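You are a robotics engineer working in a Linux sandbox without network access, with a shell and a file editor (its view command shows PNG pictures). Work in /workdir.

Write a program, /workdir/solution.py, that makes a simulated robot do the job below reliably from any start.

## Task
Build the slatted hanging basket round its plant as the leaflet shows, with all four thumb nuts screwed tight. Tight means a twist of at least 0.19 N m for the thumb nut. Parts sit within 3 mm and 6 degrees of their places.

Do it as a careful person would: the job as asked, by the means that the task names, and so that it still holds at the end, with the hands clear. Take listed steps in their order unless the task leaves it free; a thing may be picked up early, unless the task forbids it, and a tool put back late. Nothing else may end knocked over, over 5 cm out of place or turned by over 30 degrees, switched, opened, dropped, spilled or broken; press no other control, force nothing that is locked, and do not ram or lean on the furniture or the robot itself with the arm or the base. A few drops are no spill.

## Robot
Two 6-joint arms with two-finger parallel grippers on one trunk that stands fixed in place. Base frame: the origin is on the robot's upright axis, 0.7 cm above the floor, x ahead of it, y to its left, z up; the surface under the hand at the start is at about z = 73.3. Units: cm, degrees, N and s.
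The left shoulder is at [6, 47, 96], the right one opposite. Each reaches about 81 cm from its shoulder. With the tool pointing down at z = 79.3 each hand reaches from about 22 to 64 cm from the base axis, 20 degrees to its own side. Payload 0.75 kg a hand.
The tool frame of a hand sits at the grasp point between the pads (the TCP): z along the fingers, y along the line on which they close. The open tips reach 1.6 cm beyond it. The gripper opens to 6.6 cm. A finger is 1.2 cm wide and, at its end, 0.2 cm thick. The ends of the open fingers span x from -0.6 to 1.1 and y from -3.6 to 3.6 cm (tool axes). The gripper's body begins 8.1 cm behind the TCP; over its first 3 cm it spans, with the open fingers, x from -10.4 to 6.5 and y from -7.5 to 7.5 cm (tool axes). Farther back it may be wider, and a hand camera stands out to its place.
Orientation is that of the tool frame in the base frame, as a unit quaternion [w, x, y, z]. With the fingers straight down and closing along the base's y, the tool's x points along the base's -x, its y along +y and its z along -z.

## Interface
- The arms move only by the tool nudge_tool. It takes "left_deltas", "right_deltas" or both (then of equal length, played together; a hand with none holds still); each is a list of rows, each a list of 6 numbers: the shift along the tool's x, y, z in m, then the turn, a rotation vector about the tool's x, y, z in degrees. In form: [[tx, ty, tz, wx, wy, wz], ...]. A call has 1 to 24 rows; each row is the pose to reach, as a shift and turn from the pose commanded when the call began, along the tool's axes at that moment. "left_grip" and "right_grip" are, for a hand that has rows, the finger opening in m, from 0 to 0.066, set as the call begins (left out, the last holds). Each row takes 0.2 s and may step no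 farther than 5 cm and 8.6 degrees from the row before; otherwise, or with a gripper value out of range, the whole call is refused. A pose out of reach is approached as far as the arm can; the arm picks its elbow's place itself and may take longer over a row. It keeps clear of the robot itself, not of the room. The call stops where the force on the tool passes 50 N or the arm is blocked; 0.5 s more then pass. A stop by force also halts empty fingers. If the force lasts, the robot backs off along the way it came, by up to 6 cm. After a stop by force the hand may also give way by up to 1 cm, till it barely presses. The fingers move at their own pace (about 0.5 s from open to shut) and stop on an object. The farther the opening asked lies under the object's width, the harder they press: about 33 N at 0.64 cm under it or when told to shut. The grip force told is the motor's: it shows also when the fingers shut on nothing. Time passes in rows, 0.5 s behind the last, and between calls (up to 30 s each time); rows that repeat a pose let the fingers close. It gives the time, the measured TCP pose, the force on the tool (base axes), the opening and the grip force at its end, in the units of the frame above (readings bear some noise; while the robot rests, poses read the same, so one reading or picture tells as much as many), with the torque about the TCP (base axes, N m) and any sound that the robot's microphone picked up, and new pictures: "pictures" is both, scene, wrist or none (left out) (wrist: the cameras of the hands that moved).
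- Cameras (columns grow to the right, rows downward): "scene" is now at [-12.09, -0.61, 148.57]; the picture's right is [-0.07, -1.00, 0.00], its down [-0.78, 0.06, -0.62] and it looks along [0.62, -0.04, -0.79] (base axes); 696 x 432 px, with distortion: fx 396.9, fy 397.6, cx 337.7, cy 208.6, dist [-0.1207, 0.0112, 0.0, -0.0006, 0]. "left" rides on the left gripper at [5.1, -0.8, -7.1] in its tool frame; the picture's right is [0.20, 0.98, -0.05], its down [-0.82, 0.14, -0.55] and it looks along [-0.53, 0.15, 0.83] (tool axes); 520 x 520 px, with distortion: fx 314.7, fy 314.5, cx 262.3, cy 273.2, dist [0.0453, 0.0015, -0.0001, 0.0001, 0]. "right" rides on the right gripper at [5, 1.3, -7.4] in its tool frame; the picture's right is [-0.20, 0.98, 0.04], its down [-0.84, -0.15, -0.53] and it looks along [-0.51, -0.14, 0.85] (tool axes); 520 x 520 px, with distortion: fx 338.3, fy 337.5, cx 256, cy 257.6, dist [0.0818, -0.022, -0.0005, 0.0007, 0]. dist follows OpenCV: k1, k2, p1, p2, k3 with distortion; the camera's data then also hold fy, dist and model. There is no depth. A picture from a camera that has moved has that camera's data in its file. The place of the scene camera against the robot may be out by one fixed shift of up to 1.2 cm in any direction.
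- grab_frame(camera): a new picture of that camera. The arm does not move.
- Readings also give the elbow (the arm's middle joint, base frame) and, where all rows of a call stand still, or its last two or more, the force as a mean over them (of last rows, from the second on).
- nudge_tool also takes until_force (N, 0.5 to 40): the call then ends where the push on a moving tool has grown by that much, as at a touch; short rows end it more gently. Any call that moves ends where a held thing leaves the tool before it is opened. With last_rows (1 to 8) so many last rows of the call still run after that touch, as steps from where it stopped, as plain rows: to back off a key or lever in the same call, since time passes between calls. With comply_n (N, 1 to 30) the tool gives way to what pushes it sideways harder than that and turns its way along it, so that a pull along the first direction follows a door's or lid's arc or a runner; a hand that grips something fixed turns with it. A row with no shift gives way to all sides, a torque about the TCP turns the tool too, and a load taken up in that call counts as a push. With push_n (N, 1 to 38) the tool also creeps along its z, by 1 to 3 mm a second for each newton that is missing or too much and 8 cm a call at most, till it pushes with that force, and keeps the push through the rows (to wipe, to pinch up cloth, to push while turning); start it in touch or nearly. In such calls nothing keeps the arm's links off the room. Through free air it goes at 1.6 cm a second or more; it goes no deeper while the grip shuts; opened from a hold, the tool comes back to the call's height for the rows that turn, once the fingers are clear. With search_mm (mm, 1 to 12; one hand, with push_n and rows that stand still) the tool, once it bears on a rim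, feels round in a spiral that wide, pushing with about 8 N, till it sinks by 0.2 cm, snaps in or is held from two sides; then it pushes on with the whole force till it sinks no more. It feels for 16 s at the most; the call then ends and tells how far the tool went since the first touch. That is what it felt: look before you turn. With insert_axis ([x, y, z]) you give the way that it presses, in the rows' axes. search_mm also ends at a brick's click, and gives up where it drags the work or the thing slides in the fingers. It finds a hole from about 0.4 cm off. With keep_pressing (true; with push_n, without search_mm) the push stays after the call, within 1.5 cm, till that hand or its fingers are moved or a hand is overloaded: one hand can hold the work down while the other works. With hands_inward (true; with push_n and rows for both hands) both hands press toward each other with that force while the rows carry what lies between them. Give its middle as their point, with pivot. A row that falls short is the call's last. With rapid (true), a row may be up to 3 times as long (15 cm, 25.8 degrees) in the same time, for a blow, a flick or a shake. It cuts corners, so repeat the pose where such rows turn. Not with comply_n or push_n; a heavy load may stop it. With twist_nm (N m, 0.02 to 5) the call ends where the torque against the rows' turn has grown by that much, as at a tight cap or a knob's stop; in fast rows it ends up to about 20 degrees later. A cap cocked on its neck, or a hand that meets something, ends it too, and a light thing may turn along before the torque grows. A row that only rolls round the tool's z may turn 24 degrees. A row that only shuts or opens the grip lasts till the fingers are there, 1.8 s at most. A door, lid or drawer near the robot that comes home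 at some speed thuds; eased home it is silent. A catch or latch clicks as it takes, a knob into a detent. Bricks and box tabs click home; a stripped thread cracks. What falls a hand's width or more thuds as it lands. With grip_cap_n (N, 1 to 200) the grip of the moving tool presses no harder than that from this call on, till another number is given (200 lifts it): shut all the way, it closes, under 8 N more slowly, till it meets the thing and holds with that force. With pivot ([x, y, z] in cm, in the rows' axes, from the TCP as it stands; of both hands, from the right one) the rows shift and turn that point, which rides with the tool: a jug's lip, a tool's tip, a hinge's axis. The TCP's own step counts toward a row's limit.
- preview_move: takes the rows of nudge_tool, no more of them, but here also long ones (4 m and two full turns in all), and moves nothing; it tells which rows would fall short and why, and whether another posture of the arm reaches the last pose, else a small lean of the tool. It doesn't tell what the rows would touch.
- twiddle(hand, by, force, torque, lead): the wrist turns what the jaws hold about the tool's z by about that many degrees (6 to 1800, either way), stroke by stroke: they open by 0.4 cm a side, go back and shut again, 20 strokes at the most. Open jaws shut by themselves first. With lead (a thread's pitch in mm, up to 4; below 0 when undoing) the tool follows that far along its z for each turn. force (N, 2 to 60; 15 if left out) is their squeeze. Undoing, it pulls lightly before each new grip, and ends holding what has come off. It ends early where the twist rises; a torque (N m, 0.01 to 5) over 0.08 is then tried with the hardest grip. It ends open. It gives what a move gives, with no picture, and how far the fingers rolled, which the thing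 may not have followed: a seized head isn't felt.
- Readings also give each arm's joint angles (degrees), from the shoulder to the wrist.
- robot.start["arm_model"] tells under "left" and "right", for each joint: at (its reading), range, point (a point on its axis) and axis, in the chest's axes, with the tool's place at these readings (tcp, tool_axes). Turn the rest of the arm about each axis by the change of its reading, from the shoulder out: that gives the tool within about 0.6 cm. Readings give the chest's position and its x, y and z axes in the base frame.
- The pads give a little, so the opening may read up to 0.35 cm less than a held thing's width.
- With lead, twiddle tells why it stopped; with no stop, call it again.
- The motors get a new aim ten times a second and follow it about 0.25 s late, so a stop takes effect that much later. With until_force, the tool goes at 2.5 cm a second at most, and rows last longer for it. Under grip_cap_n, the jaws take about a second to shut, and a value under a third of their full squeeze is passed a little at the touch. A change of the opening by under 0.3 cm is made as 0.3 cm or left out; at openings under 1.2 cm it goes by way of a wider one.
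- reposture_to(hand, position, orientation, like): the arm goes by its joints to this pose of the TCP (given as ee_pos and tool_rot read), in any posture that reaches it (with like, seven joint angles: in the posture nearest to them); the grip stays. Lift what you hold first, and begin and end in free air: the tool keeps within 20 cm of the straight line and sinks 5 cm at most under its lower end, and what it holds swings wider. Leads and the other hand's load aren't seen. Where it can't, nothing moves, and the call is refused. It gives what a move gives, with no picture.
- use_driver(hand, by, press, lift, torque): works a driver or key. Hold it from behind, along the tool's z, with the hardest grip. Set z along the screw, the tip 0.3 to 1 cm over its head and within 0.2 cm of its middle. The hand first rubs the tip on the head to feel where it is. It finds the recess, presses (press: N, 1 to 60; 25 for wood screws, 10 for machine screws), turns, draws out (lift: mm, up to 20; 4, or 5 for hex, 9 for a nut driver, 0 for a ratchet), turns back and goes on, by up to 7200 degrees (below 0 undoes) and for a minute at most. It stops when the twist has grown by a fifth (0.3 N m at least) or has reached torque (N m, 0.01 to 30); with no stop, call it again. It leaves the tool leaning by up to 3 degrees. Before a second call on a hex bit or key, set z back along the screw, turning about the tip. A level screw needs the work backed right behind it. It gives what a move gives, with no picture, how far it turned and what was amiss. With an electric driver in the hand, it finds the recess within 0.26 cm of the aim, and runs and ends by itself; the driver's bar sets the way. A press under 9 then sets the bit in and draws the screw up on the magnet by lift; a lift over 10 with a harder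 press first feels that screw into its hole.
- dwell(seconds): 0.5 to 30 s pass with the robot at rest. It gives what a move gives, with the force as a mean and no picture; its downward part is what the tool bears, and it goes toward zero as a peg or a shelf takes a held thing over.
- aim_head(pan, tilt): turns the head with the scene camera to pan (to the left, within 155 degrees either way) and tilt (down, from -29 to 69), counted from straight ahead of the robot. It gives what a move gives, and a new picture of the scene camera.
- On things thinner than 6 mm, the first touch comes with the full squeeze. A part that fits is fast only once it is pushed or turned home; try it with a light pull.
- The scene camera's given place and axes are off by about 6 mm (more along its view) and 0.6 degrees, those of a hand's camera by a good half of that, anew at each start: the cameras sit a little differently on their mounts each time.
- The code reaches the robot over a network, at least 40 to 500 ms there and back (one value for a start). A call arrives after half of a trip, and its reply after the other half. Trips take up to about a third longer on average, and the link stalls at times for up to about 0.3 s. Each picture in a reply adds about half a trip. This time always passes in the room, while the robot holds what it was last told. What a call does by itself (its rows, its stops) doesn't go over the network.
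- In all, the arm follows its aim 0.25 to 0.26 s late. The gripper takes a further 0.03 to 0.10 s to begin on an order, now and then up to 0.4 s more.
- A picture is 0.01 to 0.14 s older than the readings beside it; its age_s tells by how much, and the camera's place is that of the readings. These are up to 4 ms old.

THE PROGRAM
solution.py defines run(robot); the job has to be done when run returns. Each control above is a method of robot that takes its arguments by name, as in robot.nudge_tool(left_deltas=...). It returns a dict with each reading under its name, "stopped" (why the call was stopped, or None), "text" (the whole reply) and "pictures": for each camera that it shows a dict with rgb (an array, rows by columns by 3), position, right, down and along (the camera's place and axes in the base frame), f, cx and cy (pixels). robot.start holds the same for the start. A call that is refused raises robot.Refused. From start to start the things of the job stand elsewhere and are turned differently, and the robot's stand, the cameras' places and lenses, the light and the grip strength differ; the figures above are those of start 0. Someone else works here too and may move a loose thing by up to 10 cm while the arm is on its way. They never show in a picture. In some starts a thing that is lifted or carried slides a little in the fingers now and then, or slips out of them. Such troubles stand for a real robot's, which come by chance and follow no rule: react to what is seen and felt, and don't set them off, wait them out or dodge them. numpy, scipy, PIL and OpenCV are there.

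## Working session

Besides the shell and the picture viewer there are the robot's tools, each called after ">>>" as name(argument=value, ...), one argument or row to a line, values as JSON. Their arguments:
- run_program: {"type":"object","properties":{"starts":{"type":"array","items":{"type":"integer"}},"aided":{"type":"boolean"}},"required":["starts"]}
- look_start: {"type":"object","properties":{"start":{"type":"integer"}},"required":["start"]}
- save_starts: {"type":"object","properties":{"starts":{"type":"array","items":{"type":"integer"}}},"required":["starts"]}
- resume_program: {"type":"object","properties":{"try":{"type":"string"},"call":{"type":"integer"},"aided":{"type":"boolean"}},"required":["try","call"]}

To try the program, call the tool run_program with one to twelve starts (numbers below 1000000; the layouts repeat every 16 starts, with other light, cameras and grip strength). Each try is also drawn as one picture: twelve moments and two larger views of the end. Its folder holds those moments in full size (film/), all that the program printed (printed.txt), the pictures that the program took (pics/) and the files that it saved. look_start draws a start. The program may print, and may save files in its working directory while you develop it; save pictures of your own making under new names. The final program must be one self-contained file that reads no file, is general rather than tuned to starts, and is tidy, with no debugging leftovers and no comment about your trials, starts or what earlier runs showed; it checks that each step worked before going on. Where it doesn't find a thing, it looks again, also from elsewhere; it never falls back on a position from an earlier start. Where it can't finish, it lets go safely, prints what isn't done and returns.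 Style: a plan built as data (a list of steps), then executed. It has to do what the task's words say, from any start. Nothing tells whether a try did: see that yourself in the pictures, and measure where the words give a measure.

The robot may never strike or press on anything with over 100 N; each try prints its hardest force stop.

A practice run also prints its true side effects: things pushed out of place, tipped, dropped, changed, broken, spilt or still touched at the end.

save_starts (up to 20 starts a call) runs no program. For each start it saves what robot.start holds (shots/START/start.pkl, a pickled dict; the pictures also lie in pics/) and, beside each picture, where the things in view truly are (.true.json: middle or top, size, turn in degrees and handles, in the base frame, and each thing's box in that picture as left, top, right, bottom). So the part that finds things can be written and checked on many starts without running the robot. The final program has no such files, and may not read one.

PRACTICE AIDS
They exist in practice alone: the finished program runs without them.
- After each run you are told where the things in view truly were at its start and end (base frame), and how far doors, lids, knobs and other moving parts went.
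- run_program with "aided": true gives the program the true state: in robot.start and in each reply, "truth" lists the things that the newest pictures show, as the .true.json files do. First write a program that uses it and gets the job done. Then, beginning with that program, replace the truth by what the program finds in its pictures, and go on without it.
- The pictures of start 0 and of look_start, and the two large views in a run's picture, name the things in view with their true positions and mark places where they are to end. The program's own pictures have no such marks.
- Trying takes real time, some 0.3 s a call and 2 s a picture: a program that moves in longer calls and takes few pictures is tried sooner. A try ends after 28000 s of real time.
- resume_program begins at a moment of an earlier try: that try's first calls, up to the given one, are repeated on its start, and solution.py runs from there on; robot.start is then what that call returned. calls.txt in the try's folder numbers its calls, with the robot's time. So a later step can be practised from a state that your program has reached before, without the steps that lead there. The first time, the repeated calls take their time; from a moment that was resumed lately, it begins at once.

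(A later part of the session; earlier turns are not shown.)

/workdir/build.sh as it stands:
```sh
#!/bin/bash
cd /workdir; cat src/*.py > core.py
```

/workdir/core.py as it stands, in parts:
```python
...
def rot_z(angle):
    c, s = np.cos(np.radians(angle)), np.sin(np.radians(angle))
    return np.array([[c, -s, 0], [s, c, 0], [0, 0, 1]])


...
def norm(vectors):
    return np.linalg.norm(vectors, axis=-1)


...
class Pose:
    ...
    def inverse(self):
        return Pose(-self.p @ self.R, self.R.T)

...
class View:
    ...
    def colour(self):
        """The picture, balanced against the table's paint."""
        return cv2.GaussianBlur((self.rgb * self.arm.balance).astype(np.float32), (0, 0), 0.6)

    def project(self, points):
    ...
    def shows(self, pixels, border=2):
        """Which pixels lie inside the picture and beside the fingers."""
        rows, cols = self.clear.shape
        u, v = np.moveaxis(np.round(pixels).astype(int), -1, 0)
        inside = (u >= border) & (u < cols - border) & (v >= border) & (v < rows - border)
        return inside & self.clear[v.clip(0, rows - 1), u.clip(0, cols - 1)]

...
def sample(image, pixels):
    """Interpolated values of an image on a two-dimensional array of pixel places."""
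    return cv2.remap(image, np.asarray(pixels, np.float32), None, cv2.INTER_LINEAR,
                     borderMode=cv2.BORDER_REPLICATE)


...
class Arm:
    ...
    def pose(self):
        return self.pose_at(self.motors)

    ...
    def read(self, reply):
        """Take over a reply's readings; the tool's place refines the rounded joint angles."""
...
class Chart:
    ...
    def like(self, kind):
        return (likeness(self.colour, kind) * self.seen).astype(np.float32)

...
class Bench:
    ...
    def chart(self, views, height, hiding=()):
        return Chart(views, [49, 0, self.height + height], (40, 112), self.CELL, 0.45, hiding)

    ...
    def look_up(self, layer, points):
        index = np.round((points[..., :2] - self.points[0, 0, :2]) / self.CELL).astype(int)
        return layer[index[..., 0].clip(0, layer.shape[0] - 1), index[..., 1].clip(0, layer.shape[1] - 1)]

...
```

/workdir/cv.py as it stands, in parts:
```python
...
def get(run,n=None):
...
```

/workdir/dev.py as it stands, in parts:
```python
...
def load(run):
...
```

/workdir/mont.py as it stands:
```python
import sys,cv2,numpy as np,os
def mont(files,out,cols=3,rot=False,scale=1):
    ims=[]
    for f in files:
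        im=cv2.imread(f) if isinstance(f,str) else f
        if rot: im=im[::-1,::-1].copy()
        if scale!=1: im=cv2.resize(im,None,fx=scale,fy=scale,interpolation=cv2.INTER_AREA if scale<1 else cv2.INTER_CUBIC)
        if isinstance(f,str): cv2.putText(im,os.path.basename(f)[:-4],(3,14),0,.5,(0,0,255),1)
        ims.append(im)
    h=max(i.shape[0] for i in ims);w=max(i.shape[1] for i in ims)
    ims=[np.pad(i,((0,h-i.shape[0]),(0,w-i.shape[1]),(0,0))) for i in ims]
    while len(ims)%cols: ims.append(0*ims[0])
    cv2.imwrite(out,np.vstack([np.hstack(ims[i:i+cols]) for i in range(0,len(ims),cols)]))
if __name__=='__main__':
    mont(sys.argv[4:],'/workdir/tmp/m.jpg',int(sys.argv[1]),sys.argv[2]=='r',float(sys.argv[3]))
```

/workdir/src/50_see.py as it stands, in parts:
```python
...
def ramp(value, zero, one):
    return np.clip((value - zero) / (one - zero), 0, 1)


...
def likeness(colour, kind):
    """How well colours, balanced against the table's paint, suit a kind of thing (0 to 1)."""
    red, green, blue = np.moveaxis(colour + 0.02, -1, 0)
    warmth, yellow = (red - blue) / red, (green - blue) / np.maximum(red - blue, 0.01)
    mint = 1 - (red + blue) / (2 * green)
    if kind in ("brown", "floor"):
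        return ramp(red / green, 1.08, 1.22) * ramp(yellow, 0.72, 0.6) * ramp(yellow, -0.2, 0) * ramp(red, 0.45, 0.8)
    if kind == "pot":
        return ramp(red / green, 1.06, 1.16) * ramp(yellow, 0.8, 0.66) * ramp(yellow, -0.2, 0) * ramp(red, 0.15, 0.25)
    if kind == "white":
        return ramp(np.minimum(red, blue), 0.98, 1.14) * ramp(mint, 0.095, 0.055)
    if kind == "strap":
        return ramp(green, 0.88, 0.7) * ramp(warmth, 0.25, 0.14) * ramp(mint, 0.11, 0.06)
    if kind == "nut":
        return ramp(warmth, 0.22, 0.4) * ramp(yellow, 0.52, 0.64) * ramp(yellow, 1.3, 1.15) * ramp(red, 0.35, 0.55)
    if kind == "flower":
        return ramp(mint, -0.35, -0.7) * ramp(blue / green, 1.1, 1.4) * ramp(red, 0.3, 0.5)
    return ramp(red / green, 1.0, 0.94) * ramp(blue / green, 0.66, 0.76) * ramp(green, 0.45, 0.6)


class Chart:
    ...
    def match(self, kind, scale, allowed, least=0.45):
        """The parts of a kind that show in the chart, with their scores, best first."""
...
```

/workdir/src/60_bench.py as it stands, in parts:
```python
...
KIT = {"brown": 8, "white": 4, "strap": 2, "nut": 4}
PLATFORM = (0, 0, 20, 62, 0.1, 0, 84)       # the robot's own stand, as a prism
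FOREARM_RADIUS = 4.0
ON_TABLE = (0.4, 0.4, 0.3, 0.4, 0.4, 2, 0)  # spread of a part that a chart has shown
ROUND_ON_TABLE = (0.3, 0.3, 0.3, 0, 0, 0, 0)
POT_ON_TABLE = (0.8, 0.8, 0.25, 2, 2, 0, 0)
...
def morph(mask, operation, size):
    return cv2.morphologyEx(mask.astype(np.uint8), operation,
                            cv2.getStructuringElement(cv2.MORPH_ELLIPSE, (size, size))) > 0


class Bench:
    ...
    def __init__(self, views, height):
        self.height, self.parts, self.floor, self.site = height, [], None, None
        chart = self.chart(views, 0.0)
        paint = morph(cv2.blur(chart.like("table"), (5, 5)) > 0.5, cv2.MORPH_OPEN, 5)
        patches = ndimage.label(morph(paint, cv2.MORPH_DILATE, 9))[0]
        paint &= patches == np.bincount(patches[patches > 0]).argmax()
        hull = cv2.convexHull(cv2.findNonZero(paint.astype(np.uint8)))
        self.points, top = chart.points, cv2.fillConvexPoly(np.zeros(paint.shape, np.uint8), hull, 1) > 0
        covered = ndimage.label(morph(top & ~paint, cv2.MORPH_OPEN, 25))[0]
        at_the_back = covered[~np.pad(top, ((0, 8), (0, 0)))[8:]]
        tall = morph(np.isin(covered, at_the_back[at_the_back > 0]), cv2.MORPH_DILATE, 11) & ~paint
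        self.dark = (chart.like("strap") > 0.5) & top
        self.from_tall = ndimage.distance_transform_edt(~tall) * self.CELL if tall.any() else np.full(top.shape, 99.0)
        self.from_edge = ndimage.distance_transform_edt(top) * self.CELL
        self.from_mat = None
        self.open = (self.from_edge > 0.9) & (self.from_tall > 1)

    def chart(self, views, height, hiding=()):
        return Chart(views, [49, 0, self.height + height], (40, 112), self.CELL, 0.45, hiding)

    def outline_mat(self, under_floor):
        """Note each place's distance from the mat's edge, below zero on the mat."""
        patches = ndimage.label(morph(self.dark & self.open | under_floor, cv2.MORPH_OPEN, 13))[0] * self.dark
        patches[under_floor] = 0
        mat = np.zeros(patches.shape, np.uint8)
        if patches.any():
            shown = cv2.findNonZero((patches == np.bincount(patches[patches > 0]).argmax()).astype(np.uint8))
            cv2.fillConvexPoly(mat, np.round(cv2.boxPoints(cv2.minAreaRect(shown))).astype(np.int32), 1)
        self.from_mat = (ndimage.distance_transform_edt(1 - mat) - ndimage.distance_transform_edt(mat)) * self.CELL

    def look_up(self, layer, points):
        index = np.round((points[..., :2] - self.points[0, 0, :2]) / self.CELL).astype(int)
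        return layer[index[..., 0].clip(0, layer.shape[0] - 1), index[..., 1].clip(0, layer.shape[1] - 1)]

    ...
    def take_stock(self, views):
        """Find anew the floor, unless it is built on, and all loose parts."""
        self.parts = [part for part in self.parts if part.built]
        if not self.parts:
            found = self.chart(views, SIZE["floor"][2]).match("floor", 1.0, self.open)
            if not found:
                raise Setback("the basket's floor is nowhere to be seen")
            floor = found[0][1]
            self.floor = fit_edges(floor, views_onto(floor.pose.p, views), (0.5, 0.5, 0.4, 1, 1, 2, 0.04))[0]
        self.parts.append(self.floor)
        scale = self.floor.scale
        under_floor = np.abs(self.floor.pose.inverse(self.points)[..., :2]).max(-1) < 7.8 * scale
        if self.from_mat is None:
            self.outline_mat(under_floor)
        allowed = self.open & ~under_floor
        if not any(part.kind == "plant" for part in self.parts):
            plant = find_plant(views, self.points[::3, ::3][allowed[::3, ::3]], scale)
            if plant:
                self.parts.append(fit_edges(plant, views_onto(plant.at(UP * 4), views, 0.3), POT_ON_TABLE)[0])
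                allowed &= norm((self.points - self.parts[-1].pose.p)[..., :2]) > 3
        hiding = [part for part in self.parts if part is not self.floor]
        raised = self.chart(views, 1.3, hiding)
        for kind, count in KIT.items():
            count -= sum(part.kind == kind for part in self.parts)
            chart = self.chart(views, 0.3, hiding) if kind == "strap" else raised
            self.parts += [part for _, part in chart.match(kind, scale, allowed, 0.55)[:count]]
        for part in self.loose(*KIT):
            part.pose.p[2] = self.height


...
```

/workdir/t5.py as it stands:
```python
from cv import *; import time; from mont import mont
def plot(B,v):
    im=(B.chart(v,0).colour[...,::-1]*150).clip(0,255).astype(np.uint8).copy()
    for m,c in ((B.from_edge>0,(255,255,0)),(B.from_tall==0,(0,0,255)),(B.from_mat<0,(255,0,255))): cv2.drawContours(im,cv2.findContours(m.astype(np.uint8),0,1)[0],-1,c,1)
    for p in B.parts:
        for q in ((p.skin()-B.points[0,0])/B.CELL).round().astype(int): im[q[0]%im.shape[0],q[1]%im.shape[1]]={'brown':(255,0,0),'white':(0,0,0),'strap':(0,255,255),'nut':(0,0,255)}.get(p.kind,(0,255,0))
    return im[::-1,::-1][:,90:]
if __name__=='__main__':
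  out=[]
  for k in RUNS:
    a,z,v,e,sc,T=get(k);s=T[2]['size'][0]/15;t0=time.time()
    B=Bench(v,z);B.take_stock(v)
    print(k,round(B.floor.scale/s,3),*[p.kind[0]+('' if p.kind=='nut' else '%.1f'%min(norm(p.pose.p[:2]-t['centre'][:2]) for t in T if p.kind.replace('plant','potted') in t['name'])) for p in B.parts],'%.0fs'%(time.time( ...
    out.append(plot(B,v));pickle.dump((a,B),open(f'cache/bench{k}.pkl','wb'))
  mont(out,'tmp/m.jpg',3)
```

```bash
cd /workdir; cat > t10.py <<'E'
from cv import *
for k,pts in ((8,[(43.8,-57.7),(44.4,-44.1)]),):
    a,z,v,e,sc,T=get(k);a,B=pickle.load(open(f'cache/bench{k}.pkl','rb'))
    c=B.chart(v,1.3)
    for p in pts:
        print(k,p,B.look_up(c.colour,np.array([*p,0])))
        print(*[sample(w.colour,w.project([*p,z+1.3])[None,None])[0,0] for w in v if w.shows(w.project([*p,z+1.3]))])
from mont import mont
o=[]
for k in (10,5,6,1):
    a,z,v,e,sc,T=get(k);a,B=pickle.load(open(f'cache/bench{k}.pkl','rb'))
    c=B.chart(v,0);o+=[(c.colour[::-1,::-1,::-1]*150).clip(0,255).astype(np.uint8),np.repeat(c.like('table')[::-1,::-1,None]*255,3,2).astype(np.uint8)]
mont(o,'tmp/m.jpg',2)
E
python t10.py
```

```text
8 (43.8, -57.7) [1.3  1.15 0.91]
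[1.36 1.13 0.87] [1.33 1.16 0.9 ] [1.33 1.21 0.96] [1.29 1.16 0.91] [1.26 1.16 0.92] [1.31 1.16 0.91]
8 (44.4, -44.1) [1.19 1.2  0.84]
[0.84 0.75 0.28] [1.23 1.27 0.96] [1.11 1.08 0.57] [1.26 1.29 0.99] [1.21 1.14 0.54] [1.2  1.18 0.66] [1.18 1.22 0.88] [1.18 1.21 0.81] [1.16 1.2  0.86]
```

View /workdir/tmp/m.jpg

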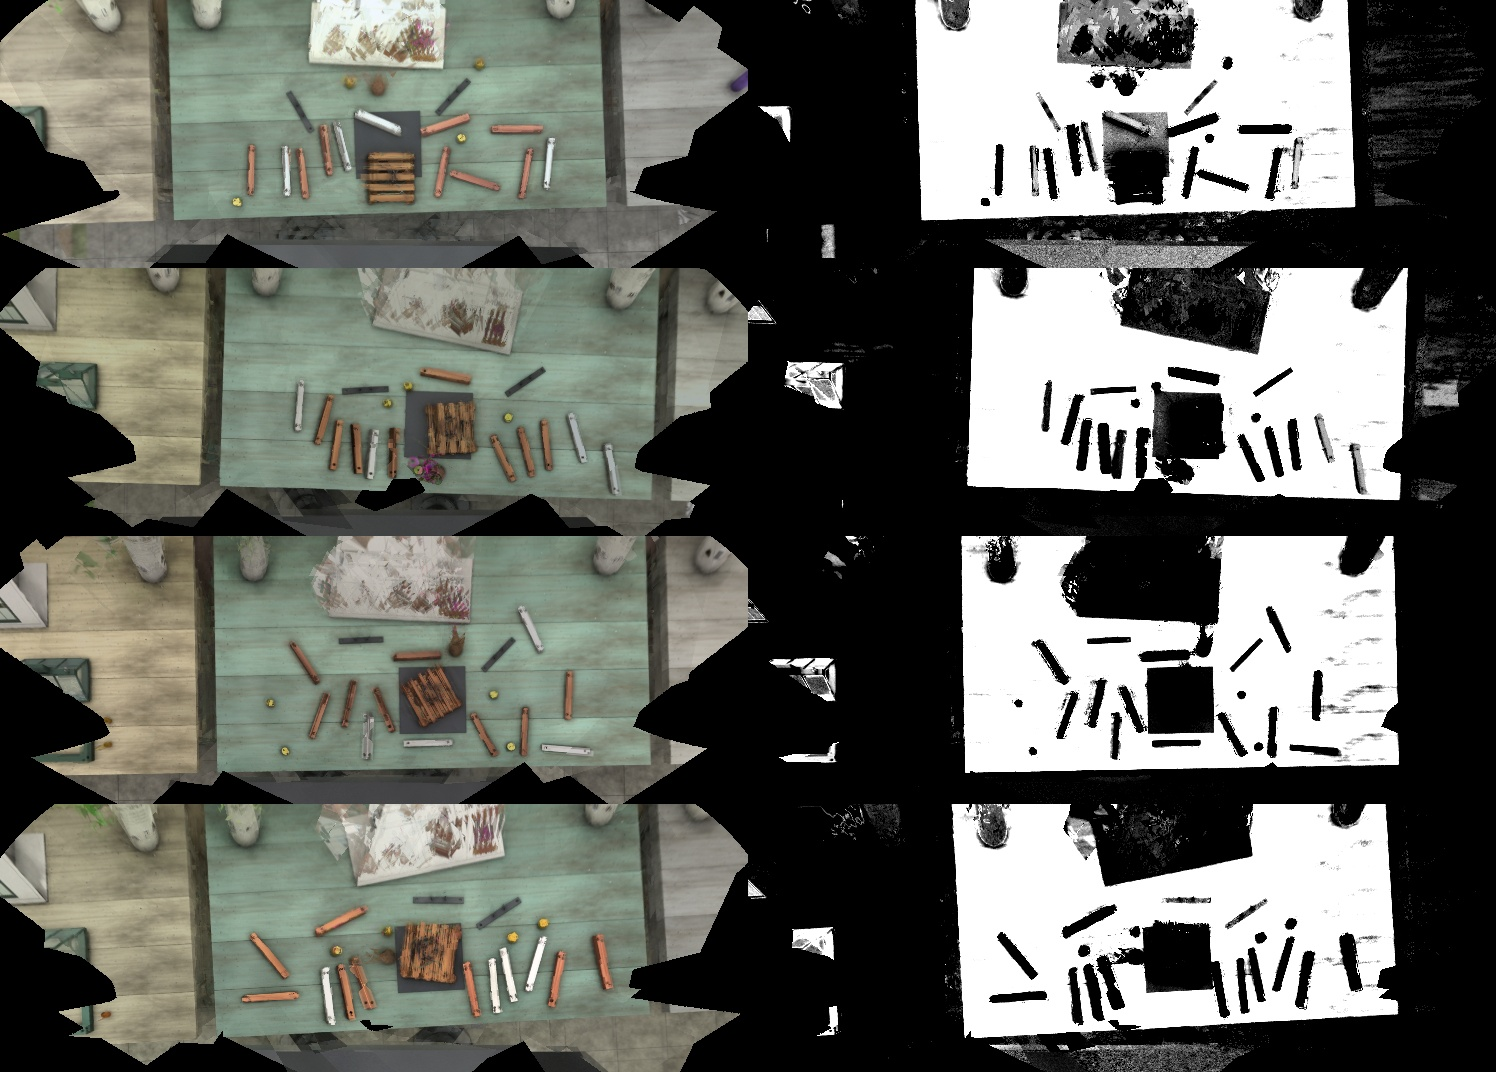

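```bash
cd /workdir; python - <<'E'
import re
p='src/50_see.py';s=open(p).read()
s=s.replace("ramp(red / green, 1.08, 1.22) * ramp(yellow, 0.72, 0.6)","ramp(red / green, 1.05, 1.18) * ramp(yellow, 0.74, 0.62)")
s=s.replace("ramp(warmth, 0.22, 0.4) * ramp(yellow, 0.52, 0.64)","ramp(warmth, 0.17, 0.33) * ramp(yellow, 0.55, 0.68)")
s=s.replace("return ramp(red / green, 1.0, 0.94) * ramp(blue / green, 0.66, 0.76)","return ramp(red / green, 0.99, 0.94) * ramp(mint, 0.03, 0.07) * ramp(blue / green, 0.66, 0.76)")
open(p,'w').write(s)
p='src/60_bench.py';s=open(p).read()
a=s.index('    def outline_mat');b=s.index('    def look_up')
s=s[:a]+'''    def _from_mat(self, evidence):
        """Each place's distance from the edge of the square mat, below zero on the mat."""
        around = np.stack(np.meshgrid(*[np.arange(-52, 53) * self.CELL] * 2, [0], indexing="ij"), -1)[:, :, 0]
        fits = []
        for yaw in range(0, 90, 2):
            square = np.abs(around @ rot_z(yaw)).max(-1) < MAT / 2
            score = cv2.filter2D(evidence, -1, square.astype(float))
            fits.append((score.max(), yaw, score.argmax()))
        _, yaw, index = max(fits)
        return np.abs((self.points - self.points.reshape(-1, 3)[index]) @ rot_z(yaw)).max(-1) - MAT / 2

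'''+s[b:]
s=s.replace('        self.dark = (chart.like("strap") > 0.5) & top\n','')
s=s.replace('        self.from_mat = None\n','')
s=s.replace('''(self.from_tall > 1)
''','''(self.from_tall > 1)
        self.from_mat = self._from_mat((chart.like("strap") - 1.2 * paint + 0.1) * self.open)
''')
s=s.replace('''        if self.from_mat is None:
            self.outline_mat(under_floor)
''','')
s=s.replace('(5, 5)) > 0.5, cv2.MORPH_OPEN','(5, 5)) > 0.55, cv2.MORPH_OPEN')
s=s.replace('FOREARM_RADIUS = 4.0\n','FOREARM_RADIUS = 4.0\nMAT = 20.0\n')
open(p,'w').write(s)
p='t5.py';s=open(p).read()
s=s.replace("    out.append(plot(B,v))","""    al=B.open&(np.abs(B.floor.pose.inverse(B.points)[...,:2]).max(-1)>7.8*s)&(norm((B.points-B.parts[1].pose.p)[...,:2])>3);ch={h:B.chart(v,h,B.parts[1:2]) for h in(.3,1.3)}
    print('     ',*[f"{kd} {np.array([m[0] for m in ch[.3 if kd=='strap' else 1.3].match(kd,s,al,.1)][n-1:n+1])}" for kd,n in KIT.items()])
    out.append(plot(B,v))""").replace("mont(out,'tmp/m.jpg',3)","mont(out,'tmp/m.jpg',3,scale=.75)")
open(p,'w').write(s)
E
./build.sh; python t5.py | cut -c1-130 | awk 'NR%2==0'
```

```text
      brown [0.91 0.42] white [0.84 0.22] strap [0.89 0.58] nut [0.54 0.34]
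      brown [0.93 0.37] white [0.91 0.33] strap [0.85 0.8 ] nut [0.98 0.33]
      brown [0.94 0.51] white [0.93 0.35] strap [0.94 0.72] nut [0.99 0.12]
      brown [0.91 0.35] white [0.85 0.3 ] strap [0.89 0.79] nut [0.99 0.38]
      brown [0.92 0.29] white [0.94 0.33] strap [0.96 0.72] nut [0.99 0.32]
      brown [0.87 0.39] white [0.79 0.27] strap [0.88 0.6 ] nut [0.83 0.29]
      brown [0.91 0.33] white [0.78 0.27] strap [0.88 0.66] nut [0.98 0.23]
      brown [0.91 0.32] white [0.88 0.39] strap [0.91 0.65] nut [0.98 0.29]
      brown [0.62 0.33] white [0.9  0.36] strap [0.94 0.71] nut [0.77 0.39]
      brown [0.9  0.41] white [0.8  0.31] strap [0.94 0.63] nut [0.99 0.18]
      brown [0.9  0.31] white [0.94 0.47] strap [0.92 0.74] nut [0.96]
      brown [0.88 0.37] white [0.92 0.34] strap [0.89 0.65] nut [0.98 0.18]
      brown [0.93 0.26] white [0.91 0.33] strap [0.86 0.68] nut [0.92 0.24]
      brown [0.89 0.39] white [0.91 0.39] strap [0.91 0.62] nut [0.97 0.11]
      brown [0.8  0.32] white [0.91 0.32] strap [0.92 0.74] nut [0.98 0.25]
```

View /workdir/tmp/m.jpg

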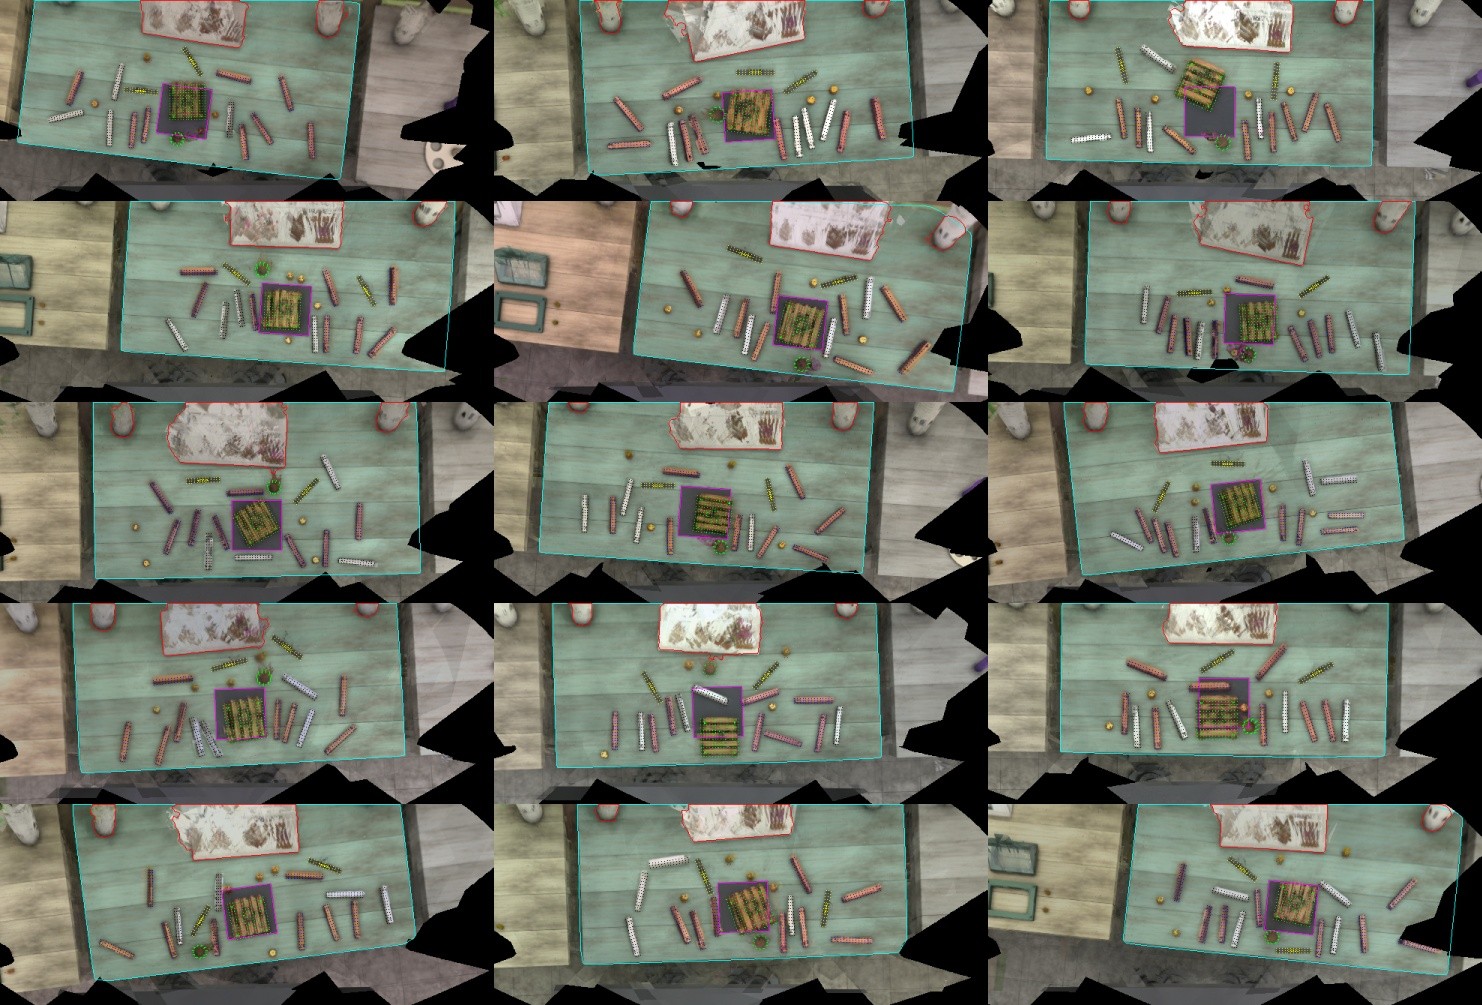

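```bash
cd /workdir; python - <<'E'
p='src/60_bench.py';s=open(p).read()
s=s.replace("""        tall = morph(np.isin(covered, at_the_back[at_the_back > 0]), cv2.MORPH_DILATE, 11) & ~paint
""","""        tall = morph(np.isin(covered, at_the_back[at_the_back > 0]), cv2.MORPH_DILATE, 11)
        tall = morph(tall & ~paint, cv2.MORPH_OPEN, 11)
""")
open(p,'w').write(s)
E
./build.sh; ls runs/008_start18/pics | grep scene; ls runs; ls shots/3 shots/3/pics; python - <<'E'
import cv2,glob,numpy as np
from mont import mont
o=[]
for d in sorted(glob.glob('/workdir/shots/*'),key=lambda d:int(d.split('/')[-1])):
    im=cv2.imread(glob.glob(d+'/pics/*scene.png')[0]);g=im.min(-1).astype(np.float32)
    sc=cv2.blur(g,(140,70))[:130,150:550];y,x=np.unravel_index(sc.argmax(),sc.shape);x+=150;y=max(y,50)
    c=cv2.resize(im[y-45:y+70,x-95:x+95],None,fx=1.7,fy=1.7,interpolation=cv2.INTER_CUBIC);cv2.putText(c,d.split('/')[-1],(2,14),0,.5,(0,0,255),1);o.append(c)
mont(o,'/workdir/tmp/m.jpg',6)
E
```

```text
000_scene.json
000_scene.png
009_scene.json
009_scene.png
010_scene.json
010_scene.png
002_start1
003_start0
005_start0
006_start5
007_start0
007_start1
007_start5
008_start11
008_start13
008_start18
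008_start19
008_start20
008_start22
008_start23
008_start26
008_start28
008_start30
008_start8
008_start9
009_start19
010_start19
011_start19
shots/3:
pics
start.pkl

shots/3/pics:
000_left.json
000_left.png
000_left.true.json
000_right.json
000_right.png
000_right.true.json
000_scene.json
000_scene.png
000_scene.true.json
```

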